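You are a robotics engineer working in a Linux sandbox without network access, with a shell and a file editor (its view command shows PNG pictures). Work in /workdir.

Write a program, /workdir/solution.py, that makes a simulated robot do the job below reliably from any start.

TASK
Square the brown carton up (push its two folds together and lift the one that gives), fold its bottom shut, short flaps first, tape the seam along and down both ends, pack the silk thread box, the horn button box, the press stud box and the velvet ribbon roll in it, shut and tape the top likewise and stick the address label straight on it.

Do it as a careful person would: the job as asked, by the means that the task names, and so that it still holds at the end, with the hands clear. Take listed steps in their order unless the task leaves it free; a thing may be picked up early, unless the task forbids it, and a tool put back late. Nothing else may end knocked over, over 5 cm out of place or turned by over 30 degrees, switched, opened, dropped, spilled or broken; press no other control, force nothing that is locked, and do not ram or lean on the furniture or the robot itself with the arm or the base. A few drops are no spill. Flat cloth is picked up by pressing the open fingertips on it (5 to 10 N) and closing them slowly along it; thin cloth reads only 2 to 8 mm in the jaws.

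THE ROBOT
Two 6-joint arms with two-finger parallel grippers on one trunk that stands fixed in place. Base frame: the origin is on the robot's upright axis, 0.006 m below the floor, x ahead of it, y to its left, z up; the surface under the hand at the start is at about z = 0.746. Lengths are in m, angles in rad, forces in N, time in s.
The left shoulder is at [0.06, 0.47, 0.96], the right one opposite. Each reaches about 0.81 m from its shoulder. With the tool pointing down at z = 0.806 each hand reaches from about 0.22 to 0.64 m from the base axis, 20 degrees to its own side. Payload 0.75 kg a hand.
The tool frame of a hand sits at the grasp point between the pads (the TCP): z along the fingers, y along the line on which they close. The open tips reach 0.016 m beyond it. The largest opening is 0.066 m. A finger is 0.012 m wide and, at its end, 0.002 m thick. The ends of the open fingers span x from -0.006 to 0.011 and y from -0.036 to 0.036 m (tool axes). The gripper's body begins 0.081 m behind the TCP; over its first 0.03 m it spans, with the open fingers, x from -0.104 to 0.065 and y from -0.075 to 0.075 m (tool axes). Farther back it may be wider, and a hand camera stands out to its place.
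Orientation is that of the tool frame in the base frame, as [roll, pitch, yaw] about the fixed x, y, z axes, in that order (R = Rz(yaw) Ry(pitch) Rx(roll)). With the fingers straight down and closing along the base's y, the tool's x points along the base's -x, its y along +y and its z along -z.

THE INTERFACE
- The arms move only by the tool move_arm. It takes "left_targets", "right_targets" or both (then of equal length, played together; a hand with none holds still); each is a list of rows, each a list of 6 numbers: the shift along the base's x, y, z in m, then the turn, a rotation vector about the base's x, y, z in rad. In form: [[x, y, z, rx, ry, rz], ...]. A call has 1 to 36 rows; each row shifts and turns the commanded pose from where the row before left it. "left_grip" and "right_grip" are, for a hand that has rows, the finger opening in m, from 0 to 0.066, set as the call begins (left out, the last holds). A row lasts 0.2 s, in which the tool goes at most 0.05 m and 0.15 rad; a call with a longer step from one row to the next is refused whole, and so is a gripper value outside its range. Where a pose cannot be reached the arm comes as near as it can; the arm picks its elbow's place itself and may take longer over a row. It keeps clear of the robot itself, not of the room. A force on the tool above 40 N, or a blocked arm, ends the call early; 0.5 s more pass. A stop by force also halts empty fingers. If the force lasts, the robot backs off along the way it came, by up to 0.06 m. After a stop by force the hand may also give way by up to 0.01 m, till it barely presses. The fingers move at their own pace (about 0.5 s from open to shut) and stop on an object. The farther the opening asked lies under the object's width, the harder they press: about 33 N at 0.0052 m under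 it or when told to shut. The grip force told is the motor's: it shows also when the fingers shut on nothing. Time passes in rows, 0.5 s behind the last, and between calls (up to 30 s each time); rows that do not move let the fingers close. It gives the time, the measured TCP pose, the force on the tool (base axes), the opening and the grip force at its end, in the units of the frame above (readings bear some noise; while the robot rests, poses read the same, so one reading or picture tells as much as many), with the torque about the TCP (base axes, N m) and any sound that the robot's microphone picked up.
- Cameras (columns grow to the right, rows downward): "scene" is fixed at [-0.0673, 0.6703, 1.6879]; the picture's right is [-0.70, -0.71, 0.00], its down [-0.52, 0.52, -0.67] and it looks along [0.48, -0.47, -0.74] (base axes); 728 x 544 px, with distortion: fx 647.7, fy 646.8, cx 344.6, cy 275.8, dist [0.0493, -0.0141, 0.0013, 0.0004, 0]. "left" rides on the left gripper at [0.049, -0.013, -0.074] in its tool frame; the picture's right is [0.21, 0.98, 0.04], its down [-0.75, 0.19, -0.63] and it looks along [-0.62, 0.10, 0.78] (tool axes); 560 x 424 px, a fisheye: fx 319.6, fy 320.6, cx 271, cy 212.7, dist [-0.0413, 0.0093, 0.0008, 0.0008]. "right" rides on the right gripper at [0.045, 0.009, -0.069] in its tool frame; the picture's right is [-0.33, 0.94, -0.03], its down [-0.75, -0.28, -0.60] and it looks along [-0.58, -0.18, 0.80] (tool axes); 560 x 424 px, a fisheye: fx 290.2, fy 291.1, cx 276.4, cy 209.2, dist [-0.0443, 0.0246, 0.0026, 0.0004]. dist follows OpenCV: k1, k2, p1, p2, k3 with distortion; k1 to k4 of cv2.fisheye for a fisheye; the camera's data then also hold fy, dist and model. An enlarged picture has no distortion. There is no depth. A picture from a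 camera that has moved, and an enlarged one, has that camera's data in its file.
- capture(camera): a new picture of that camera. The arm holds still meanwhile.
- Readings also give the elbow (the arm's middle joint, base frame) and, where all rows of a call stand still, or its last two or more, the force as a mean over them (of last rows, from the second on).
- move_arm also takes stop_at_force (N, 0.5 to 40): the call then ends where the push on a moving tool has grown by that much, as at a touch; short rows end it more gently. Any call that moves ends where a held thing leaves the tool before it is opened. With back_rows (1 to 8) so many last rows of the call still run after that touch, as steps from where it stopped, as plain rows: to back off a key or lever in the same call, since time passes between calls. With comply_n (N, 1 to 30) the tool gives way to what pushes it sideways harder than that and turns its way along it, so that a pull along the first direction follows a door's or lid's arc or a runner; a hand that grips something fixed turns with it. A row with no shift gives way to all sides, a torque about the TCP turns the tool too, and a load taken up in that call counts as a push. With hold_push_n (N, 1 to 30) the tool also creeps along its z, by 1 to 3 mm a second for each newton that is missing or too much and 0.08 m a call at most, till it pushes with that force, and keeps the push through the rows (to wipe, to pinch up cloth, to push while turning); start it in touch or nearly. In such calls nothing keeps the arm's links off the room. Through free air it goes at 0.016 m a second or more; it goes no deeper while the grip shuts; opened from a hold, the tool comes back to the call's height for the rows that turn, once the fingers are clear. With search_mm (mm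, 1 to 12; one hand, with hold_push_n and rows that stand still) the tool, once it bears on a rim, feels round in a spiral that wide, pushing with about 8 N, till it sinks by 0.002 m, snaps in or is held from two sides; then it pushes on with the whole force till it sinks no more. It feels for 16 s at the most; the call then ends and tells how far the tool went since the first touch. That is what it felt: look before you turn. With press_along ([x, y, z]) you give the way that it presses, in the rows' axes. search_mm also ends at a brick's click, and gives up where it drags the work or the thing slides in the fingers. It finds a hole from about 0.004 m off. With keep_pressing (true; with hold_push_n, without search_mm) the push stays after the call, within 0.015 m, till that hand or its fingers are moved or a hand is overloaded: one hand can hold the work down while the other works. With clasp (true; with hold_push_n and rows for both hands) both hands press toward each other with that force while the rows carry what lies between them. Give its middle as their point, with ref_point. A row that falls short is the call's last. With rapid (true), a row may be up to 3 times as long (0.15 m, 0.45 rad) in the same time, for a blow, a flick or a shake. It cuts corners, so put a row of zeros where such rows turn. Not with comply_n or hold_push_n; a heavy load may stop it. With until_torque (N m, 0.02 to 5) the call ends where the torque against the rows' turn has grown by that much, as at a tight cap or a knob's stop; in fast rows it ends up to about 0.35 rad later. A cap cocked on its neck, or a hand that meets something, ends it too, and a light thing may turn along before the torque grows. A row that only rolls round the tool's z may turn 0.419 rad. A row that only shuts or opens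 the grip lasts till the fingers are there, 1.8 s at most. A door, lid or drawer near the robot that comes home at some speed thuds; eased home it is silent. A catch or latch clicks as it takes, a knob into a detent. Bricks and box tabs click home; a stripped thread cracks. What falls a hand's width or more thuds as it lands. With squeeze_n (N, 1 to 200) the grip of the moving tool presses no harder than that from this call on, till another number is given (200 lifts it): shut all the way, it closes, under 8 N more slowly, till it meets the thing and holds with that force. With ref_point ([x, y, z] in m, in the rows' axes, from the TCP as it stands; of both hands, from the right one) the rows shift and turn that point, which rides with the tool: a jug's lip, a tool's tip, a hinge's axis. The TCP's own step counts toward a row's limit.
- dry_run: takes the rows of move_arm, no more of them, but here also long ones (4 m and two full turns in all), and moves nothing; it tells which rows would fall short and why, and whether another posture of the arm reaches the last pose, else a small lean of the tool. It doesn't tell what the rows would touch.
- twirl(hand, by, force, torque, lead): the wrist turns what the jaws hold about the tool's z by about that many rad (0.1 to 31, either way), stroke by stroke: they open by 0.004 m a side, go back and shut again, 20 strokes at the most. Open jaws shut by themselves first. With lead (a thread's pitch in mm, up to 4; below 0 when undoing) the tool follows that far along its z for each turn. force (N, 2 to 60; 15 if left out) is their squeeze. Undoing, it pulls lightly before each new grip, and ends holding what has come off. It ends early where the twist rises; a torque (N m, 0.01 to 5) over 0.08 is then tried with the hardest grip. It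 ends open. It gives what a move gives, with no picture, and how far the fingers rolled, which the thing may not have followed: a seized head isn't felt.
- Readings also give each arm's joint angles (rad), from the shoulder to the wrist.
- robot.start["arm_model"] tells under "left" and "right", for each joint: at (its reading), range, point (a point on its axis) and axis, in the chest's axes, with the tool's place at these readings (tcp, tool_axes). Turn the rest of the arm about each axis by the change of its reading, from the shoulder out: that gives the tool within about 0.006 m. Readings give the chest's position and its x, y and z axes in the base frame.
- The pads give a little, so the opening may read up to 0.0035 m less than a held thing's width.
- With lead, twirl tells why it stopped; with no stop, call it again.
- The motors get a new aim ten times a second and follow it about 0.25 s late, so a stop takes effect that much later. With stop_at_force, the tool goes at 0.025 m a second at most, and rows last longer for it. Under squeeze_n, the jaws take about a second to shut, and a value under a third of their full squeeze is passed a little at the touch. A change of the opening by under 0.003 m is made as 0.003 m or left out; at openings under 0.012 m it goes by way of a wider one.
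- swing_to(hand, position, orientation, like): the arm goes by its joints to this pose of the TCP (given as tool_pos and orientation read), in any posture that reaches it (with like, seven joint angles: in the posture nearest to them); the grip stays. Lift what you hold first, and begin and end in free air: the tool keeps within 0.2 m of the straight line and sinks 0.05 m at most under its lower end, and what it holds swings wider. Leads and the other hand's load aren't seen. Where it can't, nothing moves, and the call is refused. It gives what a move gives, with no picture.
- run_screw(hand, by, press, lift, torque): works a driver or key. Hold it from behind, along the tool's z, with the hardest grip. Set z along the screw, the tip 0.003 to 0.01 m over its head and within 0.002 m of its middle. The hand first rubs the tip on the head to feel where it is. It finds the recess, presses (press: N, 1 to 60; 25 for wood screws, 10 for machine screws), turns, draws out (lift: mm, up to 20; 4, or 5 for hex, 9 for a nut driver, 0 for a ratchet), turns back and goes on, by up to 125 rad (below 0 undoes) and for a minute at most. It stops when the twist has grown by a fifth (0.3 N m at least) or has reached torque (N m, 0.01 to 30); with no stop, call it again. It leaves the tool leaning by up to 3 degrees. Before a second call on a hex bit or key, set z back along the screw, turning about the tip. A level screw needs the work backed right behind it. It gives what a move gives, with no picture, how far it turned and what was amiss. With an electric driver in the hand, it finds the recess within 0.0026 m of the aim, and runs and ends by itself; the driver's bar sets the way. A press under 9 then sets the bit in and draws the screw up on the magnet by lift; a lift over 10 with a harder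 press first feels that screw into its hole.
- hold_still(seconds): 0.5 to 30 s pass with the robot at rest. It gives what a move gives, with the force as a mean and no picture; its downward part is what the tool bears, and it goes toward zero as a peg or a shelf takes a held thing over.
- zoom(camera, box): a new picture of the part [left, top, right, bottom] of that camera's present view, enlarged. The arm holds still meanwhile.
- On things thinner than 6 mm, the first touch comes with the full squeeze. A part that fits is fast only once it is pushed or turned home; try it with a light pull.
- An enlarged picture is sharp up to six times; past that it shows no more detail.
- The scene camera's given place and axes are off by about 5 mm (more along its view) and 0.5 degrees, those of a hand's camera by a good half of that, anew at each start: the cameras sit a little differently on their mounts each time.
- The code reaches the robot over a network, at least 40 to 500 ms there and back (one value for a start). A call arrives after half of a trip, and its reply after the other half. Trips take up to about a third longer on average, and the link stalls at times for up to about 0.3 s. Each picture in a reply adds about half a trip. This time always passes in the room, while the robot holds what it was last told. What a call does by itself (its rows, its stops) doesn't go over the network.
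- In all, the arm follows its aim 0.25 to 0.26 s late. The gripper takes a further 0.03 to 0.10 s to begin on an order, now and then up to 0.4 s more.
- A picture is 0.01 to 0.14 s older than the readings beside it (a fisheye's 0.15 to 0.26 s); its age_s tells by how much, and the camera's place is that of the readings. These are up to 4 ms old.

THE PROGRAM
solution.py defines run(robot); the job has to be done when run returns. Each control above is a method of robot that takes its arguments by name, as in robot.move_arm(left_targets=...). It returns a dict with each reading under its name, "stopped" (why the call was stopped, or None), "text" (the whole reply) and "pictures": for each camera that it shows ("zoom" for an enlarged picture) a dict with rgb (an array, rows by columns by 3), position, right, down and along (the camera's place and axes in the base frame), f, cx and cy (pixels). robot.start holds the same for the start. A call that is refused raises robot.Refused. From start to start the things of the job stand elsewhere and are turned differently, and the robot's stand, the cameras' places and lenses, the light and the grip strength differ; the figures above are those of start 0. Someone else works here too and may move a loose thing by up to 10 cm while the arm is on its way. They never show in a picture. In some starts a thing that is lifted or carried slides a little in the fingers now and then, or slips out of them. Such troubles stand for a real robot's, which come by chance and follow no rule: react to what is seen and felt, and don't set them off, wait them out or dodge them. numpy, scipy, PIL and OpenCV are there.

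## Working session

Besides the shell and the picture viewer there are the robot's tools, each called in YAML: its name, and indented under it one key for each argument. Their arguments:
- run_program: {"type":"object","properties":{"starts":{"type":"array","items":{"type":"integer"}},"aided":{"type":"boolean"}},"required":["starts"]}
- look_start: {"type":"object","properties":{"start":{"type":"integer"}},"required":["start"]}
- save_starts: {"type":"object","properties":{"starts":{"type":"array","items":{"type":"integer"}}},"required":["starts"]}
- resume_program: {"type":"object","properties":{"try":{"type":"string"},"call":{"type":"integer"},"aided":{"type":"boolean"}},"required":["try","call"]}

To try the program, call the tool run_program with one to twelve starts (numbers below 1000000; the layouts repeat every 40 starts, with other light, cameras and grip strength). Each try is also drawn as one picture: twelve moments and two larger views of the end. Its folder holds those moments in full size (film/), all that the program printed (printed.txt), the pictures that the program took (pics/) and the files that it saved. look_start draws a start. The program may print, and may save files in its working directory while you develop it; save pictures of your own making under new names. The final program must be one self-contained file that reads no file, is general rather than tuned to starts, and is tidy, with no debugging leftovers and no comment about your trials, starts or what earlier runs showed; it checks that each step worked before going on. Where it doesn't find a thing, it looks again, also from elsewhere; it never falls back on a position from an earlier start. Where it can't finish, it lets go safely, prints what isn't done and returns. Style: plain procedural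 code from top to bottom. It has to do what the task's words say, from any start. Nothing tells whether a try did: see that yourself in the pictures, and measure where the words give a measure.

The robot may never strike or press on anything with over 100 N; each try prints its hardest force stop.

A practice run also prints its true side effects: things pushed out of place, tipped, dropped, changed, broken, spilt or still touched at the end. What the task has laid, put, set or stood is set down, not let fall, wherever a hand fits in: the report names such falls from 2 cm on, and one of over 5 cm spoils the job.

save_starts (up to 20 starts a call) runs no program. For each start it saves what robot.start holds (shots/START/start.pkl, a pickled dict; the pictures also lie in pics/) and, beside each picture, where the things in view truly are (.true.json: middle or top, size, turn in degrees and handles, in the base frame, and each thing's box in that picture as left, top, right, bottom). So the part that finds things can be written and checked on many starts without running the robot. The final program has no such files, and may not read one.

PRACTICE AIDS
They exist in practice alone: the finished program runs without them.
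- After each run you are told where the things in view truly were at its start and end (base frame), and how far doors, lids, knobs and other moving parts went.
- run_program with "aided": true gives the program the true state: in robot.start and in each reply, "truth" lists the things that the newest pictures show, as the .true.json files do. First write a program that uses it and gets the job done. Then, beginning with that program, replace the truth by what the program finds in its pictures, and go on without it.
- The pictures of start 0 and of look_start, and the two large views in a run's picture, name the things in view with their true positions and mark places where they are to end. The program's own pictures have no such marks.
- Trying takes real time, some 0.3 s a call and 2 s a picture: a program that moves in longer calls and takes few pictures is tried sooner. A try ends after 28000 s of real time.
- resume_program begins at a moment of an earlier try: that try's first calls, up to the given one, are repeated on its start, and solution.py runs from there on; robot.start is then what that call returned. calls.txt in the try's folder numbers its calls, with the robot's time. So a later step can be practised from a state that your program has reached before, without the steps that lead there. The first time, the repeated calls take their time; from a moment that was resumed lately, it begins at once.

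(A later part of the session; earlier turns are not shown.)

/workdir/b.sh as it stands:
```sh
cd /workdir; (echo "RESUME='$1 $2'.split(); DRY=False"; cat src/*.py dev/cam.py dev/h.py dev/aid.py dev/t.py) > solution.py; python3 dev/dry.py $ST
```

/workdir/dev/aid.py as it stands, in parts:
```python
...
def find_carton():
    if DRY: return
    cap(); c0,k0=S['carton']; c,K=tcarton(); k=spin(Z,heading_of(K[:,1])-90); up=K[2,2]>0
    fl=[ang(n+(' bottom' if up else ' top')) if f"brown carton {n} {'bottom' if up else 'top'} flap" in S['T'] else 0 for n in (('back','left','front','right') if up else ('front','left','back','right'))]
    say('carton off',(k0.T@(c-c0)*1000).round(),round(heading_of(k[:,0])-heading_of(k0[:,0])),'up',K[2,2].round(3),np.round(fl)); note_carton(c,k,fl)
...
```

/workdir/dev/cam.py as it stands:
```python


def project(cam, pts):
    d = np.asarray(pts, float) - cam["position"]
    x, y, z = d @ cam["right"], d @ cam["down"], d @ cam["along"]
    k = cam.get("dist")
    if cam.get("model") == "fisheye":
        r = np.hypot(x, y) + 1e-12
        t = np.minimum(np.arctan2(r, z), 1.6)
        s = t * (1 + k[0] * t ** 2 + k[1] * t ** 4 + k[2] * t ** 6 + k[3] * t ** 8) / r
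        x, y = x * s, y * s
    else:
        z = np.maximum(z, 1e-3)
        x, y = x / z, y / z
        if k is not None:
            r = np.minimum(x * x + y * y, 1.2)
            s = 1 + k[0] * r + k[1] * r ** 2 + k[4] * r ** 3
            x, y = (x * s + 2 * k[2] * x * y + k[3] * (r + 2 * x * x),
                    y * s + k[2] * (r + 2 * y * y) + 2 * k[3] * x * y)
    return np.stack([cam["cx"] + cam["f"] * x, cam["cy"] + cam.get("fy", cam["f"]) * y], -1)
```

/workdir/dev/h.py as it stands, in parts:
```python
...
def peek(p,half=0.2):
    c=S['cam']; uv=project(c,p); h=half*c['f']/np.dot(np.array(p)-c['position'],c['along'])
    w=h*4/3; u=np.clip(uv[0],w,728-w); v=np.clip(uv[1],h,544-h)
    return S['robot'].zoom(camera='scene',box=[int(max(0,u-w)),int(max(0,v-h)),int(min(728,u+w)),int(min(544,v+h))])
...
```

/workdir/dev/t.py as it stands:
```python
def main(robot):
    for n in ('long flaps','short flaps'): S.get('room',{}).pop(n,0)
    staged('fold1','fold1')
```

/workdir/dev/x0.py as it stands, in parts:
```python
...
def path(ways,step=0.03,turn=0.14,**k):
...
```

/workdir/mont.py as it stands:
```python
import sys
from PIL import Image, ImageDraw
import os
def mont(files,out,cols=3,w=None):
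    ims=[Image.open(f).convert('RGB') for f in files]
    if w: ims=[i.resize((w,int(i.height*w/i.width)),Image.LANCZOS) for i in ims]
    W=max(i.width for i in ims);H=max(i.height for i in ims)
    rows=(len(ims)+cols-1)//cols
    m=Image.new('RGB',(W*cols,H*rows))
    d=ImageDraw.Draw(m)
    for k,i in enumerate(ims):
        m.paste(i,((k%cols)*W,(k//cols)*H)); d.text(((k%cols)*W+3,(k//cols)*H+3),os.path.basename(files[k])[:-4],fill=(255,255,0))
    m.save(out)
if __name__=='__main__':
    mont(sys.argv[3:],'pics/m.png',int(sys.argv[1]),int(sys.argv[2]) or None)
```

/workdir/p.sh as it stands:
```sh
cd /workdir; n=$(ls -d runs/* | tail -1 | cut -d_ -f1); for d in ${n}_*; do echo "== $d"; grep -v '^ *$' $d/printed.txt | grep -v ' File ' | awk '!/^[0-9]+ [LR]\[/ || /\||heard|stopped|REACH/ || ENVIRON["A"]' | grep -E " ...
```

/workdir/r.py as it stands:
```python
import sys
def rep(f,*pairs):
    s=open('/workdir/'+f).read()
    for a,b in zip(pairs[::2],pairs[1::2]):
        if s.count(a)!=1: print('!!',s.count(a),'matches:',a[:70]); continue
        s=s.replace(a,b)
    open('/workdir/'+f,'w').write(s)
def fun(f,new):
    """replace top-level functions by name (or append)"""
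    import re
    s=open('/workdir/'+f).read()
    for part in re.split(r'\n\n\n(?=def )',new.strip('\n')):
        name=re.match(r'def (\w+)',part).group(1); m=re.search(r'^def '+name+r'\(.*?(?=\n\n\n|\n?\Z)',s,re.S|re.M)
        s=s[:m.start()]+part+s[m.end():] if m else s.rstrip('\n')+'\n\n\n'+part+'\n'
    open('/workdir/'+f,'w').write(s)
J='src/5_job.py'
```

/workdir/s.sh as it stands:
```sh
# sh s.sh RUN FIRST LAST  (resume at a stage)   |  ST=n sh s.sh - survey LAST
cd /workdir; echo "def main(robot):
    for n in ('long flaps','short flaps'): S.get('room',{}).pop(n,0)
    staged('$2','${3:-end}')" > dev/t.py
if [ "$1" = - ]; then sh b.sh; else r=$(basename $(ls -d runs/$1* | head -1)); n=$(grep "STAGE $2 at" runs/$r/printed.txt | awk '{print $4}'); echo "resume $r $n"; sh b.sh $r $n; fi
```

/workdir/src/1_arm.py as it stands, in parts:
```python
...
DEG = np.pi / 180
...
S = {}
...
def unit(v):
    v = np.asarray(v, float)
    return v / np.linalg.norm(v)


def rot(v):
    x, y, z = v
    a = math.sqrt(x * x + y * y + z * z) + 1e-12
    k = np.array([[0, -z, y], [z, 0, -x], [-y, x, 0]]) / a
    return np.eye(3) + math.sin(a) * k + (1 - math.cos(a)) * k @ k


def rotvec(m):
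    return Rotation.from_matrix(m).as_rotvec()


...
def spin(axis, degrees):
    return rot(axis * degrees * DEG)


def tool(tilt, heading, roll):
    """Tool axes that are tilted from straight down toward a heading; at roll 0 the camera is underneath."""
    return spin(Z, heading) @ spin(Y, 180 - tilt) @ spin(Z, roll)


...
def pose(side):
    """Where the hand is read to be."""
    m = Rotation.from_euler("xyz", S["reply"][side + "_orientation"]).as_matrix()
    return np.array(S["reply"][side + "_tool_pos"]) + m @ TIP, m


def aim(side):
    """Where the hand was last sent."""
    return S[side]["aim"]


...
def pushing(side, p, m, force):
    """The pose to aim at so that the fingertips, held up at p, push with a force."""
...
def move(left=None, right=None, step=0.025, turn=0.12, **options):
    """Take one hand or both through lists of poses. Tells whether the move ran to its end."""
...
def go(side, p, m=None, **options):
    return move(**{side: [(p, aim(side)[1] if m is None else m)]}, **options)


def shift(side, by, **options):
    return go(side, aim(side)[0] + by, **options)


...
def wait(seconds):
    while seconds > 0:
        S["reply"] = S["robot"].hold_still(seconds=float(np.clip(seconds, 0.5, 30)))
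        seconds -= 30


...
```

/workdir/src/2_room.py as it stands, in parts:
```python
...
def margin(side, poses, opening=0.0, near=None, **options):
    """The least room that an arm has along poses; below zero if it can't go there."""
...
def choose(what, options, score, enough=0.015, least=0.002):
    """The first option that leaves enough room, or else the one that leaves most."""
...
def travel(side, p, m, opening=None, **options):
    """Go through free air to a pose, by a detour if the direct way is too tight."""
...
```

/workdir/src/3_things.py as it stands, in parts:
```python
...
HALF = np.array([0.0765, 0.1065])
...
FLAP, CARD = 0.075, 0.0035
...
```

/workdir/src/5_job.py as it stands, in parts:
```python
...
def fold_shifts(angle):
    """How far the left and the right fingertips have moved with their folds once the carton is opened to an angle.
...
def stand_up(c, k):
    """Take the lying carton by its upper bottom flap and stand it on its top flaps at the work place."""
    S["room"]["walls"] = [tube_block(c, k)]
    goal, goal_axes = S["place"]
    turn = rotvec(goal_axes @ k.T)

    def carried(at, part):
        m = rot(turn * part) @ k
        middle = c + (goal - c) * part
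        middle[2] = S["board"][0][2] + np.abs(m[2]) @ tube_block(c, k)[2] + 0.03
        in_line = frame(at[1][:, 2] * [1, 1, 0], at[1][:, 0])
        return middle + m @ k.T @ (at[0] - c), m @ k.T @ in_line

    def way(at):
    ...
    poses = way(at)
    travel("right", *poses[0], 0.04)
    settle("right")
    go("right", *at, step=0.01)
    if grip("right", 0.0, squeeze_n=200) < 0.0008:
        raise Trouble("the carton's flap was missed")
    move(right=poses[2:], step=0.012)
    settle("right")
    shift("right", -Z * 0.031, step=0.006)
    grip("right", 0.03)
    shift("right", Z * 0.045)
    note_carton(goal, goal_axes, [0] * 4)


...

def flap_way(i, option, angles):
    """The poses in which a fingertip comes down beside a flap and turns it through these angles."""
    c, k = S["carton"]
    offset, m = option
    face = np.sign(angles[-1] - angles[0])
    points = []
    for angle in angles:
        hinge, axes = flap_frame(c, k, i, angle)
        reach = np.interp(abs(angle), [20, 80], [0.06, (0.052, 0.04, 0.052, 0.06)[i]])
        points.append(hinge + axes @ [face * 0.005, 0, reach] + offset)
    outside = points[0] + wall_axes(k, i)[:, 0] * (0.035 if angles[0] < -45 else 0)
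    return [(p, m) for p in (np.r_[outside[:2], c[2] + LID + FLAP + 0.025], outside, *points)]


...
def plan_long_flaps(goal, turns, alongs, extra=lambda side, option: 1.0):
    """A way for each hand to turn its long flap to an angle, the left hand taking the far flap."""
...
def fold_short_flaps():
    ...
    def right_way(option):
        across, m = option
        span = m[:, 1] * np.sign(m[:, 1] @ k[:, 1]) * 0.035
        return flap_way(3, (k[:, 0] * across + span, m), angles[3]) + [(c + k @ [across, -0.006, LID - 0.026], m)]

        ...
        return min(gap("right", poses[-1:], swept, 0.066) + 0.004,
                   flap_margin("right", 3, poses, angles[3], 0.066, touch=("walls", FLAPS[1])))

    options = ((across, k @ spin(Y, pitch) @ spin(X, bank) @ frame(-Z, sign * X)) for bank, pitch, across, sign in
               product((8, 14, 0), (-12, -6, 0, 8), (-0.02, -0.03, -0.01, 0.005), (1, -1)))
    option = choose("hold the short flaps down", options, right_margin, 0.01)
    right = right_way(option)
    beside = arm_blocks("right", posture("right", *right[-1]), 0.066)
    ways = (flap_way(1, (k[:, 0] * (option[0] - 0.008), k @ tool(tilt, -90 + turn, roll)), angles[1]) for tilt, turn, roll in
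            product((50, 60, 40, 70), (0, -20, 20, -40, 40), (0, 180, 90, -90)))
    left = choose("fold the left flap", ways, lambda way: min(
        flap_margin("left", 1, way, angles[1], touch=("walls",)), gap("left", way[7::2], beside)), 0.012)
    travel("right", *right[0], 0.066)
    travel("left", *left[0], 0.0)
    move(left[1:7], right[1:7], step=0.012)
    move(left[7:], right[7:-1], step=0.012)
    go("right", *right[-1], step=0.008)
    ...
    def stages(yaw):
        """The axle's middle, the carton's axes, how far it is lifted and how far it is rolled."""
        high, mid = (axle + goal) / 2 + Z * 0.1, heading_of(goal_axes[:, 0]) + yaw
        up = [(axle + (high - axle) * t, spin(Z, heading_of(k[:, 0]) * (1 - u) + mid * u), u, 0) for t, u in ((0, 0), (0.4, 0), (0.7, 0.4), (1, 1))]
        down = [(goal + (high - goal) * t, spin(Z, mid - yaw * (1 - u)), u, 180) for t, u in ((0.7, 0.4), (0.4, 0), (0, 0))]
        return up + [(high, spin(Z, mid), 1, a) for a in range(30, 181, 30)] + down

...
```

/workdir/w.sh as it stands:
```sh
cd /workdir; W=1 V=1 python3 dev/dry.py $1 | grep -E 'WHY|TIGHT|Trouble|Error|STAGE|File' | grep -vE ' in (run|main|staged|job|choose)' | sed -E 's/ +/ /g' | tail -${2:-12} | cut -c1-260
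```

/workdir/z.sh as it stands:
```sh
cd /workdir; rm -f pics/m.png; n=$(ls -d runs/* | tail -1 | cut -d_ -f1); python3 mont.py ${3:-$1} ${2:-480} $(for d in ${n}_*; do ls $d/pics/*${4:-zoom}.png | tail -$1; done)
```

resume_program:
  try: "064_start9"
  call: 25
  aided: true

```text
start 9: the program ran to its end; ended at 139 s after 14 calls; force stops 0; side effects: none; picture: runs/067_start9/film.png
truly, at the start (base frame, m): brown carton middle [0.449, -0.078, 0.745], turned -93.0 degrees; silk thread box middle [0.343, 0.147, 0.76], turned -145.0 degrees; brown carton inside top [0.405, -0.076, 0.821], turned -93.0 degrees; horn button box middle [0.376, 0.245, 0.759], turned 87.0 degrees; press stud box middle [0.566, 0.259, 0.757], turned 161.0 degrees; velvet ribbon roll middle [0.427, 0.128, 0.757], turned 50.0 degrees; address label middle [0.535, 0.143, 0.818], turned -93.0 degrees; label feeder middle [0.561, 0.142, 0.78], turned -93.0 degrees; brown carton front bottom flap middle [0.361, -0.074, 0.745], turned to 0.0 degrees (shut 90.0, open 0.0); brown carton left bottom flap middle [0.366, -0.044, 0.751], turned to 0.0 degrees (shut 90.0, open 0.0); brown carton back bottom flap middle [0.353, -0.223, 0.754], turned to 0.0 degrees (shut 90.0, open 0.0); brown carton left wall middle [0.451, -0.048, 0.751], turned to 2.0 degrees (shut 90.0, open 0.0); brown carton right bottom flap middle [0.356, -0.254, 0.747], turned to -0.0 degrees (shut 90.0, open 0.0); black project board middle [0.441, -0.153, 0.737], turned -93.0 degrees; brown carton back wall middle [0.442, -0.228, 0.754], turned to 178.0 degrees (shut 90.0, open 0.0); brown carton right wall middle [0.44, -0.258, 0.747], turned to 2.0 degrees (shut 90.0, open 0.0)
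truly, at the end (base frame, m): brown carton middle [0.29, -0.288, 0.869], turned 20.0 degrees; silk thread box middle [0.343, 0.147, 0.76], turned -145.0 degrees; brown carton inside top [0.263, -0.216, 0.914], turned 20.0 degrees; horn button box middle [0.376, 0.245, 0.759], turned 87.0 degrees; press stud box middle [0.566, 0.259, 0.757], turned 161.0 degrees; velvet ribbon roll middle [0.427, 0.128, 0.757], turned 50.0 degrees; address label middle [0.535, 0.143, 0.818], turned -93.0 degrees; brown carton back bottom flap middle [0.284, -0.134, 0.958], turned to -1.3 degrees (shut 90.0, open 0.0); brown carton right bottom flap middle [0.38, -0.175, 0.954], turned to 11.3 degrees (shut 90.0, open 0.0); brown carton front bottom flap middle [0.29, -0.288, 0.958], turned to -0.4 degrees (shut 90.0, open 0.0); brown carton left bottom flap middle [0.187, -0.248, 0.954], turned to 0.8 degrees (shut 90.0, open 0.0); brown carton right wall middle [0.387, -0.174, 0.869], turned to 71.0 degrees (shut 90.0, open 0.0); brown carton back wall middle [0.284, -0.134, 0.869], turned to 109.0 degrees (shut 90.0, open 0.0); brown carton left wall middle [0.187, -0.248, 0.869], turned to 71.0 degrees (shut 90.0, open 0.0); brown carton right top flap middle [0.387, -0.174, 0.785], turned to -0.0 degrees (shut 90.0, open 0.0); brown carton back top flap middle [0.285, -0.135, 0.781], turned to 0.6 degrees (shut 90.0, open 0.0)
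truly, parts that move: brown carton front bottom flap turns from 90 (shut) to 0 (open) degrees: 0 at the start, -0.4 to 0.4 on the way, -0.4 at the end; brown carton left bottom flap turns from 90 (shut) to 0 (open) degrees: 0 at the start, 0 to 5.4 on the way, 0.8 at the end; brown carton back bottom flap turns from 90 (shut) to 0 (open) degrees: 0 at the start, -4 to 0.2 on the way, -1.3 at the end; brown carton left wall turns from 90 (shut) to 0 (open) degrees: 2 at the start, 2 to 78.5 on the way, 71 at the end; brown carton right bottom flap turns from 90 (shut) to 0 (open) degrees: -0 at the start, -0 to 11.3 on the way, 11.3 at the end; brown carton back wall turns from 90 (shut) to 0 (open) degrees: 178 at the start, 101.5 to 178 on the way, 109 at the end; brown carton right wall turns from 90 (shut) to 0 (open) degrees: 2 at the start, 2 to 78.5 on the way, 71 at the end; brown carton back top flap turns from 90 (shut) to 0 (open) degrees: 0.1 at the start, -0.1 to 2 on the way, 0.6 at the end
```

```bash
cd /workdir && sh p.sh
```

```text
== runs/067_start9
STAGE fold1 at 25
 carton off [-6. 10. 0.] 1 up 1.0 [-1. 0. 0. -0.] 
 TIGHT hold the short flaps down: 7 (1s)
29 L[306 -98 974] e[-2 1 1] F[-4 10 0] R[409 -214 976] e[3 -3 1] F[10 5 3] g65.9 | W65.3 c[292,-230,869] y-27 t90 LB=5 RB=5 
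30 L[325 -116 908] e[3 1 0] F[1 -1 3] R[379 -174 918] e[3 -1 0] F[2 0 4] g65.9 | W36.2 c[280,-206,869] y-1 t90 BB=-3 
31 R[379 -170 903] e[6 -1 8] F[2 -2 19] g65.9 | W36.6 c[281,-210,869] y3 t90 BB=-4 
 TIGHT turn the long flaps: 14 (3s)
32 L[280 -67 1019] e[0 -2 -2] F[3 -9 0] | W36.8 c[281,-209,869] y3 t90 BB=-4 
34 L[445 -61 1022] e[-3 2 1] F[1 -1 2] | W36.9 c[281,-209,869] y3 t90 BB=-4 
35 L[396 -106 960] e[-1 -1 -1] F[1 -1 4] | W37.0 c[281,-208,869] y3 t90 BB=-4 
37 R[372 -170 1015] e[-1 -1 0] F[0 1 -4] g65.9 | W60.0 c[276,-229,882] y-11 t94 
38 R[291 -192 1031] e[5 1 10] F[10 6 10] g8.3 | W69.9 c[261,-285,888] y22 t97 RB=7 
39 R[289 -195 972] e[0 0 0] F[0 0 2] stopped in row 6 (right hand): the held thing left the tool; the commanded pose is now the measured one | W71.0 c[290,-288,869] y20 t90 RB=11 
Traceback (most recent call last):
AssertionError
END 39 139
```

```bash
cd /workdir && cat > /tmp/e.py <<'E'
import sys,re; sys.path.insert(0,'/workdir')
from r import *
fun(J,'''def fold_shifts(angle, front):
    """How far the left and the right fold have moved once the carton is opened to an angle
    and its lower long wall is raised to another."""
    end, front = (angle - front) * DEG, front * DEG
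    return (np.array([0, 0, 0.21 * math.sin(front)]),
            np.array([0, 0.36 - 0.21 * math.cos(front) - 0.15 * math.cos(end), 0.15 * math.sin(end) - 0.0055]))


def left_fold_way(option):
    """The left hand's poses: over its fold, beside it, on the board, pushing, lifted, and leaning away."""
    o, k = S["flat"]
    x, tilt, turn, roll = option
    return [(o + k @ [x, y, z], k @ tool(lean, -90 + turn, roll)) for y, z, lean in (
        (0.04, 0.09, tilt), (0.016, 0.02, tilt), (0.016, 0, tilt), (-0.008, 0, tilt), (-0.004, 0.2, tilt),
        (0.03, 0.05, 44))]


def left_fold_options():
    return [(x, tilt, turn, roll) for xs in ((-0.025, 0, -0.04, 0.025), (-0.075, -0.1))
            for tilt, turn, x, roll in product((23, 30, 38), (0, 15, -15, 30), xs, (180, 0))]


def square_up():
    """Push the two folds together, lift the right one and crease the walls beyond square."""
    o, k = S["flat"]
    y = k[:, 1]
    option = choose("reach the left fold", left_fold_options(), left_fold_margin, 0.01)
    (over_left, left_axes), _, (left, _), *_, away = left_fold_way(option)
    right = o + k @ [max(option[0], -0.04), -0.378, 0]

    def right_way(m):
        return [(right + Z * 0.09, m), (right, m)] + [(right + y * 0.016 + k @ fold_shifts(*a)[1], m) for a in ((60, 10), (137, 68))]

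    right_axes = choose("reach the right fold", (k @ tool(tilt, 90 + turn, roll) for tilt, turn, roll in
                                                 product((25, 20, 30), (0, -15, 15, -30), (180, 0))),
                        lambda m: margin("right", right_way(m), touch=("board", "walls")), 0.01)
    travel("left", over_left, left_axes, 0.0)
    travel("right", right + Z * 0.09, right_axes, 0.0)
    move([(left + Z * 0.02, left_axes)], [(right + Z * 0.02, right_axes)])
    move([(left - Z * 0.008, left_axes)], [(right - Z * 0.008, right_axes)], step=0.006)
    left[2], right[2] = pose("left")[0][2] - 0.003, pose("right")[0][2] + 0.002
    move([(left, left_axes)], [(right, right_axes)])
    line = unit((left - right) * [1, 1, 0])
    lean = rotvec(away[1] @ left_axes.T)

    def level(side, p, m, force):
        return np.r_[pushing(side, p, m, force)[0][:2], p[2]], m

    def push(*stages, step=0.006):
        """Go through stages of opening angle, angle of the lower wall, force and lean of the left hand."""
        fine = [stage for a, b in zip(stages, stages[1:]) for stage in np.linspace(a, b, 7)[1:]]
        move([level("left", left - y * 0.012 + k @ fold_shifts(a, front)[0], rot(lean * part) @ left_axes, -line * force)
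              for a, front, force, part in fine],
             [level("right", right + y * 0.012 + k @ fold_shifts(a, front)[1], right_axes, line * force)
              for a, front, force, _ in fine], step=step)

    push((2, 0, 0, 0), (2, 0, 16, 0), step=0.004)
    push((2, 0, 17, 0), (12, 0, 13, 0), (30, 0, 8, 0), (66, 14, 4, 0))
    push((66, 14, 4, 0), (100, 36, 4, 0), (137, 68, 4, 0), step=0.012)
    wait(10)
    push((137, 68, 4, 0), (118, 42, 3, 0.7), (104, 14, 2, 1), step=0.012)
    go("left", *away, step=0.005)
    shift("right", -y * 0.04, step=0.005)
    move([(away[0] + Z * 0.06 + y * 0.02, away[1])], [(aim("right")[0] + Z * 0.05 - y * 0.03, right_axes)])
    return o + k @ [0, -HALF[1], HALF[0] + CARD / 2], k @ spin(Y, -90)
''')
rep(J,'''        middle = c + (goal - c) * part
''','''        middle = c + (goal - drag - c) * part
''','''    turn = rotvec(goal_axes @ k.T)
''','''    turn, drag = rotvec(goal_axes @ k.T), goal_axes[:, 1] * 0.03
''','''    shift("right", -Z * 0.031, step=0.006)
''','''    shift("right", -Z * 0.04, step=0.006)
    shift("right", drag, step=0.005)
''','''    """Take the lying carton by its upper bottom flap and stand it on its top flaps at the work place."""''','''    """Take the lying carton by its upper bottom flap and stand it on its top flaps at the work place.
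    A short drag over the board at the end pulls it square."""''',
'''        points.append(hinge + axes @ [face * 0.005, 0, reach] + offset)
''','''        points.append(hinge + axes @ [face * 0.005, 0, reach] + offset + k[:, 0] * np.interp(angle, [40, 85], [0, across]))
''','def flap_way(i, option, angles):','def flap_way(i, option, angles, across=0.0):',
'flap_way(3, (k[:, 0] * across + span, m), angles[3])','flap_way(3, (span, m), angles[3], across)',
'(k[:, 0] * (option[0] - 0.008), k @ tool','(np.zeros(3), k @ tool')
E
python3 /tmp/e.py; ST=9 sh s.sh - survey fold1; sh w.sh 9
```

```text
END 43 135
STAGE stand at 16
STAGE fold1 at 25
 TIGHT hold the short flaps down: 7 (1s)
 WHY r z[ 0. 0. -1.] (0.0,1.6,-0.1) (0.0,1.5,-0.1) (0.0,1.5,-0.1) (0.0,1.5,-0.1) (0.0,1.5,-0.1) (0.0,1.5,-0.1) (0.0,1.5,-0.0) (0.0,1.5,-0.0) (0.0,1.4,0.0) (0.0,1.4,0.0) (0.0,1.4,0.0) (0.0,1.4,0.1) 
 WHY l z[-0.12 -0.9 -0.42] (-1.0,1.1,-1.9) (-1.1,1.0,-1.7) (-1.1,1.0,-1.7) (-1.1,1.0,-1.7) (-1.1,0.9,-1.7) (-1.1,0.9,-1.7) (-1.2,0.9,-1.7) (-1.2,0.8,-1.6) near:11
 WHY l z[ 0.18 -0.8 -0.57] (-0.6,0.8,-2.3) near:10 near:10 (-0.7,0.7,-2.2) (-0.7,0.6,-2.3) (-0.7,0.6,-2.3) (-0.7,0.5,-2.3) (-0.7,0.5,-2.2) (-0.8,0.5,-2.2)
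 WHY l z[ 0.16 -0.69 -0.71] q2=0.43:7 (-0.5,0.9,-2.5) (-0.5,0.9,-2.5) (-0.4,0.9,-2.5) (-0.4,0.9,-2.5) (-0.4,0.9,-2.6) (-0.4,0.8,-2.6) (-0.4,0.8,-2.6) (-0.4,0.7,-2.5)
 WHY r z[ 0.05 0.42 -0.91] (0.4,1.1,-1.0) (0.4,1.0,-1.0) (0.4,1.0,-1.0) (0.4,1.0,-1.0) (0.4,1.0,-1.0) (0.4,1.0,-1.0) (0.4,1.0,-1.0) (0.4,0.9,-1.1) (0.4,0.9,-1.1)
 WHY r z[ 0.05 0.42 -0.91] (0.4,1.1,-2.5) (0.4,1.0,-2.6) (0.4,1.0,-2.6) (0.4,1.0,-2.6) (0.4,1.0,-2.6) (0.4,1.0,-2.6) (0.4,0.9,-2.6) (0.4,0.9,-2.6) (0.4,0.9,-2.7)
 WHY r z[ 0.05 0.42 -0.91] (0.4,1.1,0.6) (0.4,1.0,0.5) (0.4,1.0,0.5) (0.4,1.0,0.5) (0.4,1.0,0.6) (0.4,1.0,0.5) (0.4,1.0,0.5) (0.4,0.9,0.5) (0.4,0.9,0.5)
 TIGHT turn the long flaps: 14 (3s)
STAGE tape1 at 43
```

run_program:
  starts: [9]
  aided: true

```text
start 9: the program ran to its end; ended at 164 s after 46 calls; force stops 0; side effects: none; picture: runs/068_start9/film.png
truly, at the start (base frame, m): brown carton middle [0.449, -0.078, 0.745], turned -93.0 degrees; silk thread box middle [0.343, 0.147, 0.76], turned -145.0 degrees; brown carton inside top [0.405, -0.076, 0.821], turned -93.0 degrees; horn button box middle [0.376, 0.245, 0.759], turned 87.0 degrees; press stud box middle [0.566, 0.259, 0.757], turned 161.0 degrees; velvet ribbon roll middle [0.427, 0.128, 0.757], turned 50.0 degrees; address label middle [0.535, 0.143, 0.818], turned -93.0 degrees; label feeder middle [0.561, 0.142, 0.78], turned -93.0 degrees; brown carton front bottom flap middle [0.361, -0.074, 0.745], turned to 0.0 degrees (shut 90.0, open 0.0); brown carton left bottom flap middle [0.366, -0.044, 0.751], turned to 0.0 degrees (shut 90.0, open 0.0); brown carton back bottom flap middle [0.353, -0.223, 0.754], turned to 0.0 degrees (shut 90.0, open 0.0); brown carton left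 wall middle [0.451, -0.048, 0.751], turned to 2.0 degrees (shut 90.0, open 0.0); brown carton right bottom flap middle [0.356, -0.254, 0.747], turned to -0.0 degrees (shut 90.0, open 0.0); black project board middle [0.441, -0.153, 0.737], turned -93.0 degrees; brown carton back wall middle [0.442, -0.228, 0.754], turned to 178.0 degrees (shut 90.0, open 0.0); brown carton right wall middle [0.44, -0.258, 0.747], turned to 2.0 degrees (shut 90.0, open 0.0)
truly, at the end (base frame, m): brown carton middle [0.276, -0.233, 0.869], turned -31.0 degrees; silk thread box middle [0.343, 0.147, 0.76], turned -145.0 degrees; brown carton inside top [0.316, -0.167, 0.914], turned -31.0 degrees; horn button box middle [0.376, 0.245, 0.759], turned 87.0 degrees; press stud box middle [0.566, 0.259, 0.757], turned 161.0 degrees; velvet ribbon roll middle [0.427, 0.128, 0.757], turned 50.0 degrees; address label middle [0.535, 0.143, 0.818], turned -93.0 degrees; brown carton front bottom flap middle [0.284, -0.221, 0.956], turned to 21.4 degrees (shut 90.0, open 0.0); brown carton right bottom flap middle [0.414, -0.228, 0.954], turned to -0.1 degrees (shut 90.0, open 0.0); brown carton right wall middle [0.414, -0.227, 0.869], turned to 83.9 degrees (shut 90.0, open 0.0); red tape gun middle [0.434, -0.474, 0.772], turned 7.0 degrees; brown carton front top flap middle [0.278, -0.23, 0.781], turned to 4.6 degrees (shut 90.0, open 0.0); brown carton left bottom flap middle [0.231, -0.115, 0.954], turned to -1.5 degrees (shut 90.0, open 0.0); brown carton back bottom flap middle [0.369, -0.111, 0.958], turned to 1.3 degrees (shut 90.0, open 0.0); brown carton right top flap middle [0.414, -0.227, 0.784], turned to 0.5 degrees (shut 90.0, open 0.0); brown carton left wall middle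 [0.232, -0.115, 0.869], turned to 83.9 degrees (shut 90.0, open 0.0)
truly, parts that move: brown carton front bottom flap turns from 90 (shut) to 0 (open) degrees: 0 at the start, -1.1 to 42.3 on the way, 21.4 at the end; brown carton left bottom flap turns from 90 (shut) to 0 (open) degrees: 0 at the start, -2.2 to 0.8 on the way, -1.5 at the end; brown carton back bottom flap turns from 90 (shut) to 0 (open) degrees: 0 at the start, -11 to 2.5 on the way, 1.3 at the end; brown carton left wall turns from 90 (shut) to 0 (open) degrees: 2 at the start, 2 to 135 on the way, 83.9 at the end; brown carton right bottom flap turns from 90 (shut) to 0 (open) degrees: -0 at the start, -0.1 to 6.2 on the way, -0.1 at the end; brown carton back wall turns from 90 (shut) to 0 (open) degrees: 178 at the start, 45 to 178 on the way, 96.1 at the end; brown carton right wall turns from 90 (shut) to 0 (open) degrees: 2 at the start, 2 to 135 on the way, 83.9 at the end; brown carton left top flap turns from 90 (shut) to 0 (open) degrees: 0 at the start, 0 to 0 on the way, 0 at the end
```

```bash
cd /workdir && sh p.sh
```

```text
== runs/068_start9
STAGE survey at 0
1 L[415 263 982] e[0 0 -1] F[0 0 2] g65.9 | W2.0 c[449,-78,745] y-93 t0 
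STAGE room at 2
STAGE square at 2
8 L[425 27 747] e[20 19 3] F[-7 28 13] R[402 -336 745] e[10 -16 0] F[1 -20 4] | W2.0 c[456,-81,745] y-94 t0 
9 L[415 35 787] e[2 8 -7] F[7 -4 -6] R[400 -271 859] e[2 -2 2] F[-1 -5 -3] | W63.1 c[446,-73,766] y-94 t11 
10 L[417 33 942] e[6 6 4] F[1 6 -3] R[407 -110 876] e[1 -6 -4] F[-8 -12 -2] | W135.0 c[449,-9,843] y-98 t70 
12 L[423 42 791] e[10 12 -4] F[1 5 4] R[406 -178 900] e[2 0 11] F[-1 -3 7] | W84.4 c[451,-67,771] y-96 t14 
13 L[416 61 791] e[0 2 -2] F[5 -6 -6] | W80.3 c[451,-63,745] y-96 t0 
14 R[400 -217 890] e[-1 1 0] F[6 5 -3] | W68.2 c[451,-63,745] y-96 t0 
STAGE stand at 16
 lying off [-1. -11. -5.] 
21 R[347 -76 890] e[3 2 0] F[-2 -6 4] g3.2 | W57.9 c[453,-40,746] y-98 t2 BB=-11 
22 R[472 -135 1006] e[-1 0 2] F[-13 -9 -7] g2.5 | W78.6 c[342,-218,908] y-50 t89 
23 R[471 -134 974] e[-1 1 10] F[10 10 9] g2.5 | W78.6 c[341,-216,878] y-51 t89 
24 R[454 -109 967] e[0 2 3] F[-11 -10 -4] g2.5 | W81.5 c[332,-205,871] y-50 t90 
25 R[452 -108 965] e[-2 3 1] F[-11 -11 -4] g30.2 | W81.5 c[331,-204,869] y-50 t90 
STAGE fold1 at 26
 carton off [-4. -7. 0.] 2 up 1.0 [-1. 0. 0. -0.] 
 TIGHT hold the short flaps down: 7 (1s)
30 L[338 -95 974] e[-1 1 2] F[-4 8 2] R[434 -211 976] e[0 -1 1] F[10 5 2] g65.9 | W61.3 c[302,-222,869] y-32 t90 RB=6 
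31 L[360 -107 911] e[7 5 3] F[0 2 4] R[395 -190 924] e[7 -5 5] F[6 -3 6] g65.9 | W70.4 c[273,-227,869] y-20 t90 RB=3 
32 R[394 -188 903] e[9 -7 8] F[7 -5 11] g65.9 | W72.1 c[273,-227,869] y-20 t90 
 TIGHT turn the long flaps: 14 (3s)
33 L[312 -60 1019] e[1 1 -2] F[3 -8 -1] | W75.7 c[274,-226,869] y-20 t90 
35 L[457 -71 1021] e[0 2 0] F[0 -1 2] | W76.0 c[274,-226,869] y-20 t90 
36 L[409 -113 959] e[3 3 -2] F[1 4 3] | W76.1 c[274,-226,869] y-20 t90 
38 R[382 -180 1017] e[-3 2 2] F[0 0 -5] g65.9 | W83.0 c[277,-229,869] y-24 t90 
41 L[396 -123 919] e[0 2 -1] F[1 0 2] R[360 -151 932] e[2 5 12] F[2 2 16] | W83.7 c[264,-254,866] y-30 t84 FB=42 
43 L[457 -73 1020] e[0 1 -1] F[-1 0 -4] R[301 -207 1021] e[3 0 0] F[6 5 0] | W83.9 c[276,-233,869] y-31 t90 FB=21 FT=5 
 carton off [-61. 41. 0.] 19 up 1.0 [1. -2. 21. -0.] 
STAGE tape1 at 46
END 46 164
```

```bash
cd /workdir && cat >> dev/aid.py <<'E'
_move=move
def slowly(n):
    """split the next moves into single poses, for n calls"""
    global move
    left=[n]
    def f(l=None,r=None,**k):
        l=k.pop('left',l); r=k.pop('right',r)
        if k.get('step')==0.045: return _move(l,r,**k)
        for i in range(len(l or r)):
            _move(l and [l[i]],r and [r[i]],**k); left[0]-=1
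            if left[0]==0: peek(S['carton'][0]+Z*0.08,0.13); raise Done
        return True
    move=f
E
sh s.sh 068 fold1 fold1; sed -i 's/    staged/    slowly(6); staged/' dev/t.py; sh b.sh 068_start9 26
```

```text
resume 068_start9 26
END 44 142
END 35 100
```

resume_program:
  try: "068_start9"
  call: 26
  aided: true

```text
start 9: the program ran to its end; ended at 101 s after 10 calls; force stops 0; side effects: swap carton back bottom is still touched; swap carton right bottom is still touched; picture: runs/069_start9/film.png
truly, at the start (base frame, m): brown carton middle [0.449, -0.078, 0.745], turned -93.0 degrees; silk thread box middle [0.343, 0.147, 0.76], turned -145.0 degrees; brown carton inside top [0.405, -0.076, 0.821], turned -93.0 degrees; horn button box middle [0.376, 0.245, 0.759], turned 87.0 degrees; press stud box middle [0.566, 0.259, 0.757], turned 161.0 degrees; velvet ribbon roll middle [0.427, 0.128, 0.757], turned 50.0 degrees; address label middle [0.535, 0.143, 0.818], turned -93.0 degrees; label feeder middle [0.561, 0.142, 0.78], turned -93.0 degrees; brown carton front bottom flap middle [0.361, -0.074, 0.745], turned to 0.0 degrees (shut 90.0, open 0.0); brown carton left bottom flap middle [0.366, -0.044, 0.751], turned to 0.0 degrees (shut 90.0, open 0.0); brown carton back bottom flap middle [0.353, -0.223, 0.754], turned to 0.0 degrees (shut 90.0, open 0.0); brown carton left wall middle [0.451, -0.048, 0.751], turned to 2.0 degrees (shut 90.0, open 0.0); brown carton right bottom flap middle [0.356, -0.254, 0.747], turned to -0.0 degrees (shut 90.0, open 0.0); black project board middle [0.441, -0.153, 0.737], turned -93.0 degrees; brown carton back wall middle [0.442, -0.228, 0.754], turned to 178.0 degrees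 (shut 90.0, open 0.0); brown carton right wall middle [0.44, -0.258, 0.747], turned to 2.0 degrees (shut 90.0, open 0.0)
truly, at the end (base frame, m): brown carton middle [0.304, -0.225, 0.869], turned -31.0 degrees; silk thread box middle [0.343, 0.147, 0.76], turned -145.0 degrees; brown carton inside top [0.344, -0.159, 0.914], turned -31.0 degrees; horn button box middle [0.376, 0.245, 0.759], turned 87.0 degrees; press stud box middle [0.566, 0.259, 0.757], turned 161.0 degrees; velvet ribbon roll middle [0.427, 0.128, 0.757], turned 50.0 degrees; address label middle [0.535, 0.143, 0.818], turned -93.0 degrees; brown carton right bottom flap middle [0.457, -0.235, 0.954], turned to 6.4 degrees (shut 90.0, open 0.0); brown carton back bottom flap middle [0.433, -0.141, 0.958], turned to -0.6 degrees (shut 90.0, open 0.0); brown carton left bottom flap middle [0.278, -0.128, 0.954], turned to 0.7 degrees (shut 90.0, open 0.0); brown carton right wall middle [0.46, -0.239, 0.869], turned to 63.2 degrees (shut 90.0, open 0.0); brown carton left wall middle [0.278, -0.127, 0.869], turned to 63.2 degrees (shut 90.0, open 0.0); brown carton front bottom flap middle [0.304, -0.225, 0.958], turned to -0.7 degrees (shut 90.0, open 0.0); brown carton back wall middle [0.433, -0.142, 0.869], turned to 116.8 degrees (shut 90.0, open 0.0); brown carton left top flap middle [0.278, -0.127, 0.785], turned to 0.0 degrees (shut 90.0, open 0.0); brown carton right top flap middle [0.46, -0.239, 0.785], turned to -0.0 degrees (shut 90.0, open 0.0)
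truly, parts that move: brown carton front bottom flap turns from 90 (shut) to 0 (open) degrees: 0 at the start, -0.7 to 0.1 on the way, -0.7 at the end; brown carton left bottom flap turns from 90 (shut) to 0 (open) degrees: 0 at the start, 0 to 5.6 on the way, 0.7 at the end; brown carton back bottom flap turns from 90 (shut) to 0 (open) degrees: 0 at the start, -11 to 0 on the way, -0.6 at the end; brown carton left wall turns from 90 (shut) to 0 (open) degrees: 2 at the start, 2 to 135 on the way, 63.2 at the end; brown carton right bottom flap turns from 90 (shut) to 0 (open) degrees: -0 at the start, -0 to 6.4 on the way, 6.4 at the end; brown carton back wall turns from 90 (shut) to 0 (open) degrees: 178 at the start, 45 to 178 on the way, 116.8 at the end; brown carton right wall turns from 90 (shut) to 0 (open) degrees: 2 at the start, 2 to 135 on the way, 63.2 at the end; brown carton left top flap turns from 90 (shut) to 0 (open) degrees: 0 at the start, 0 to 0 on the way, 0 at the end
```

```bash
cd /workdir && A=1 sh p.sh; sh z.sh 1 640
```

```text
== runs/069_start9
STAGE fold1 at 26
 carton off [-4. -7. 0.] 2 up 1.0 [-1. 0. 0. -0.] 
 TIGHT hold the short flaps down: 7 (1s)
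28 R[458 -238 1022] e[-1 1 0] F[1 1 4] g65.9 
29 L[311 -57 1025] e[0 4 4] F[-2 6 0] 
30 L[310 -60 970] e[-1 1 1] F[0 -1 3] R[459 -239 971] e[-1 1 1] F[2 0 4] g65.9 
31 L[310 -60 970] e[-1 1 1] F[0 -1 3] R[459 -239 969] e[-1 0 0] F[2 1 3] g65.9 
32 L[317 -67 975] e[-1 2 2] F[-4 7 1] R[451 -231 973] e[-3 2 0] F[0 0 -6] g65.9 
33 L[323 -76 977] e[-2 2 2] F[-3 7 0] R[444 -223 977] e[-3 2 2] F[7 4 1] g65.9 
34 L[330 -84 977] e[-2 2 2] F[-4 10 1] R[441 -218 977] e[0 -1 1] F[8 3 -1] g65.9 | W81.4 c[330,-209,870] y-48 t90 LB=6 RB=5 
35 L[336 -93 974] e[-3 2 1] F[-4 9 1] R[436 -210 976] e[1 0 2] F[10 4 2] g65.9 | W63.5 c[305,-225,869] y-31 t90 RB=6 
END 36 100
```

View /workdir/pics/m.png

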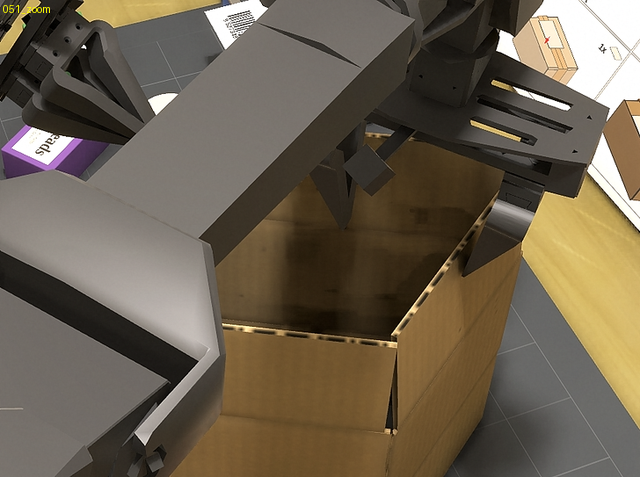

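```bash
cd /workdir && cat > dev/t.py <<'E'
def main(robot):
    find_carton(); c,k=S['carton']
    A=[-22,-10,0,4,8,12,16,22,30,45]
    L=flap_way(1,(k[:,0]*-0.004,k@tool(35,-90,0)),A); R=flap_way(3,(k[:,0]*0.004,k@tool(35,90,0)),A)
    travel('right',*R[0],0.0); travel('left',*L[0],0.0)
    move(L[1:4],R[1:4],step=0.012)
    for a,b in zip(L[4:],R[4:]): move([a],[b])
    move(L[:1:-2]+L[:1],R[:1:-2]+R[:1])
    find_carton()
    plan = plan_long_flaps(-105, {"left": (-90, -70, -50, -105), "right": (90, 110, 70, 135)}, (0.0, 0.03, 0.06))
    A=[22,0,-10,-20,-30,-45,-60]
    L=flap_way(0,plan['left'],A); R=flap_way(2,plan['right'],A)
    travel('right',*R[0],0.0); travel('left',*L[0],0.0)
    move(L[1:4],R[1:4],step=0.012)
    for a,b in zip(L[4:],R[4:]): move([a],[b])
E
sh b.sh 068_start9 26
```

```text
END 47 127
```

resume_program:
  try: "068_start9"
  call: 26
  aided: true

```text
start 9: the program ran to its end; ended at 119 s after 22 calls; force stops 0; side effects: swap carton back bottom is still touched; swap carton front bottom is still touched; picture: runs/070_start9/film.png
truly, at the start (base frame, m): brown carton middle [0.449, -0.078, 0.745], turned -93.0 degrees; silk thread box middle [0.343, 0.147, 0.76], turned -145.0 degrees; brown carton inside top [0.405, -0.076, 0.821], turned -93.0 degrees; horn button box middle [0.376, 0.245, 0.759], turned 87.0 degrees; press stud box middle [0.566, 0.259, 0.757], turned 161.0 degrees; velvet ribbon roll middle [0.427, 0.128, 0.757], turned 50.0 degrees; address label middle [0.535, 0.143, 0.818], turned -93.0 degrees; label feeder middle [0.561, 0.142, 0.78], turned -93.0 degrees; brown carton front bottom flap middle [0.361, -0.074, 0.745], turned to 0.0 degrees (shut 90.0, open 0.0); brown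 carton left bottom flap middle [0.366, -0.044, 0.751], turned to 0.0 degrees (shut 90.0, open 0.0); brown carton back bottom flap middle [0.353, -0.223, 0.754], turned to 0.0 degrees (shut 90.0, open 0.0); brown carton left wall middle [0.451, -0.048, 0.751], turned to 2.0 degrees (shut 90.0, open 0.0); brown carton right bottom flap middle [0.356, -0.254, 0.747], turned to -0.0 degrees (shut 90.0, open 0.0); black project board middle [0.441, -0.153, 0.737], turned -93.0 degrees; brown carton back wall middle [0.442, -0.228, 0.754], turned to 178.0 degrees (shut 90.0, open 0.0); brown carton right wall middle [0.44, -0.258, 0.747], turned to 2.0 degrees (shut 90.0, open 0.0)
truly, at the end (base frame, m): brown carton middle [0.362, -0.247, 0.869], turned -24.0 degrees; silk thread box middle [0.343, 0.147, 0.76], turned -145.0 degrees; brown carton inside top [0.393, -0.176, 0.914], turned -24.0 degrees; horn button box middle [0.376, 0.245, 0.759], turned 87.0 degrees; press stud box middle [0.566, 0.259, 0.757], turned 161.0 degrees; velvet ribbon roll middle [0.427, 0.128, 0.757], turned 50.0 degrees; address label middle [0.535, 0.143, 0.818], turned -93.0 degrees; brown carton front bottom flap middle [0.356, -0.26, 0.955], turned to -22.0 degrees (shut 90.0, open 0.0); brown carton back bottom flap middle [0.429, -0.071, 0.938], turned to -63.0 degrees (shut 90.0, open 0.0); brown carton right bottom flap middle [0.486, -0.217, 0.954], turned to 1.4 degrees (shut 90.0, open 0.0); brown carton back wall middle [0.415, -0.103, 0.869], turned to 86.7 degrees (shut 90.0, open 0.0); brown carton left bottom flap middle [0.292, -0.132, 0.954], turned to 1.5 degrees (shut 90.0, open 0.0); brown carton right wall middle [0.487, -0.217, 0.869], turned to 93.3 degrees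 (shut 90.0, open 0.0); brown carton left wall middle [0.291, -0.132, 0.869], turned to 93.3 degrees (shut 90.0, open 0.0); brown carton front top flap middle [0.363, -0.244, 0.781], turned to 3.7 degrees (shut 90.0, open 0.0); brown carton back top flap middle [0.416, -0.102, 0.781], turned to -1.0 degrees (shut 90.0, open 0.0)
truly, parts that move: brown carton front bottom flap turns from 90 (shut) to 0 (open) degrees: 0 at the start, -22 to 0.1 on the way, -22 at the end; brown carton left bottom flap turns from 90 (shut) to 0 (open) degrees: 0 at the start, 0 to 6.9 on the way, 1.5 at the end; brown carton back bottom flap turns from 90 (shut) to 0 (open) degrees: 0 at the start, -63 to 0 on the way, -63 at the end; brown carton left wall turns from 90 (shut) to 0 (open) degrees: 2 at the start, 2 to 93.3 on the way, 93.3 at the end; brown carton right bottom flap turns from 90 (shut) to 0 (open) degrees: -0 at the start, -0 to 7.8 on the way, 1.4 at the end; brown carton back wall turns from 90 (shut) to 0 (open) degrees: 178 at the start, 86.7 to 178 on the way, 86.7 at the end; brown carton right wall turns from 90 (shut) to 0 (open) degrees: 2 at the start, 2 to 93.3 on the way, 93.3 at the end; brown carton back top flap turns from 90 (shut) to 0 (open) degrees: 0.3 at the start, -1 to 5.2 on the way, -1 at the end
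```

```bash
cd /workdir && sh p.sh
```

```text
== runs/070_start9
 carton off [-4. -7. 0.] 2 up 1.0 [-1. 0. 0. -0.] 
31 L[322 -79 976] e[0 1 1] F[-5 11 -2] R[470 -246 977] e[-2 1 1] F[13 3 1] | W81.5 c[331,-203,869] y-50 t90 
33 L[325 -86 976] e[-2 1 0] F[-6 12 -4] R[466 -241 976] e[0 -1 1] F[14 1 2] | W81.4 c[333,-211,869] y-45 t90 LB=4 RB=5 
34 L[327 -88 976] e[-3 2 1] F[-6 14 -2] R[464 -239 977] e[1 -2 2] F[13 1 2] | W80.8 c[333,-212,869] y-44 t90 LB=7 RB=8 
35 L[330 -91 976] e[-2 2 1] F[-6 12 -3] R[461 -234 975] e[0 -1 1] F[14 2 1] | W68.7 c[324,-220,869] y-32 t90 LB=6 RB=7 
36 L[335 -96 974] e[-1 2 2] F[-7 13 -2] R[458 -229 974] e[2 0 1] F[13 2 1] | W59.3 c[326,-216,869] y-24 t90 LB=5 RB=6 
37 L[340 -100 968] e[0 3 1] F[-6 13 -2] R[454 -224 971] e[2 0 1] F[13 3 1] | W51.8 c[329,-211,869] y-17 t90 LB=5 RB=6 
38 L[346 -108 958] e[-1 1 2] F[-6 13 -1] R[443 -212 962] e[1 1 1] F[12 3 2] | W41.3 c[334,-205,869] y-6 t90 LB=3 RB=4 
39 L[308 -63 1020] e[0 1 -1] F[0 0 -4] R[484 -263 1023] e[-1 0 1] F[-9 -1 -3] | W64.4 c[345,-215,869] y-8 t90 
 carton off [1. 16. 0.] 41 up 1.0 [-1. 2. -1. 1.] 
 TIGHT turn the long flaps: 6 (0s)
43 L[395 -84 994] e[-3 -4 15] F[4 -15 6] R[375 -220 982] e[-1 1 3] F[9 7 2] | W76.4 c[366,-226,874] y-11 t92 BB=-8 FB=-6 
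44 L[398 -75 992] e[-2 -5 13] F[6 -16 5] R[372 -228 985] e[-2 4 5] F[10 8 5] | W82.5 c[366,-230,877] y-17 t93 BB=-15 BT=4 FB=-8 
45 L[399 -64 986] e[-2 -4 9] F[6 -16 3] R[371 -237 982] e[-1 5 4] F[10 8 3] | W84.9 c[367,-235,874] y-17 t91 BB=-29 BT=5 FB=-9 
46 L[398 -55 981] e[-4 -5 9] F[4 -16 2] R[369 -246 977] e[-2 5 4] F[10 9 2] | W91.0 c[366,-237,869] y-21 t90 BB=-36 FB=-12 
47 L[400 -44 972] e[-5 -5 9] F[3 -14 4] R[367 -255 973] e[-2 7 10] F[6 7 8] | W91.0 c[366,-237,869] y-21 t90 BB=-48 FB=-19 
48 L[403 -32 961] e[-2 -2 10] F[4 -11 3] R[366 -264 958] e[-2 7 7] F[8 8 4] | W93.3 c[362,-247,869] y-24 t90 BB=-63 FB=-22 FT=4 
END 48 118
```

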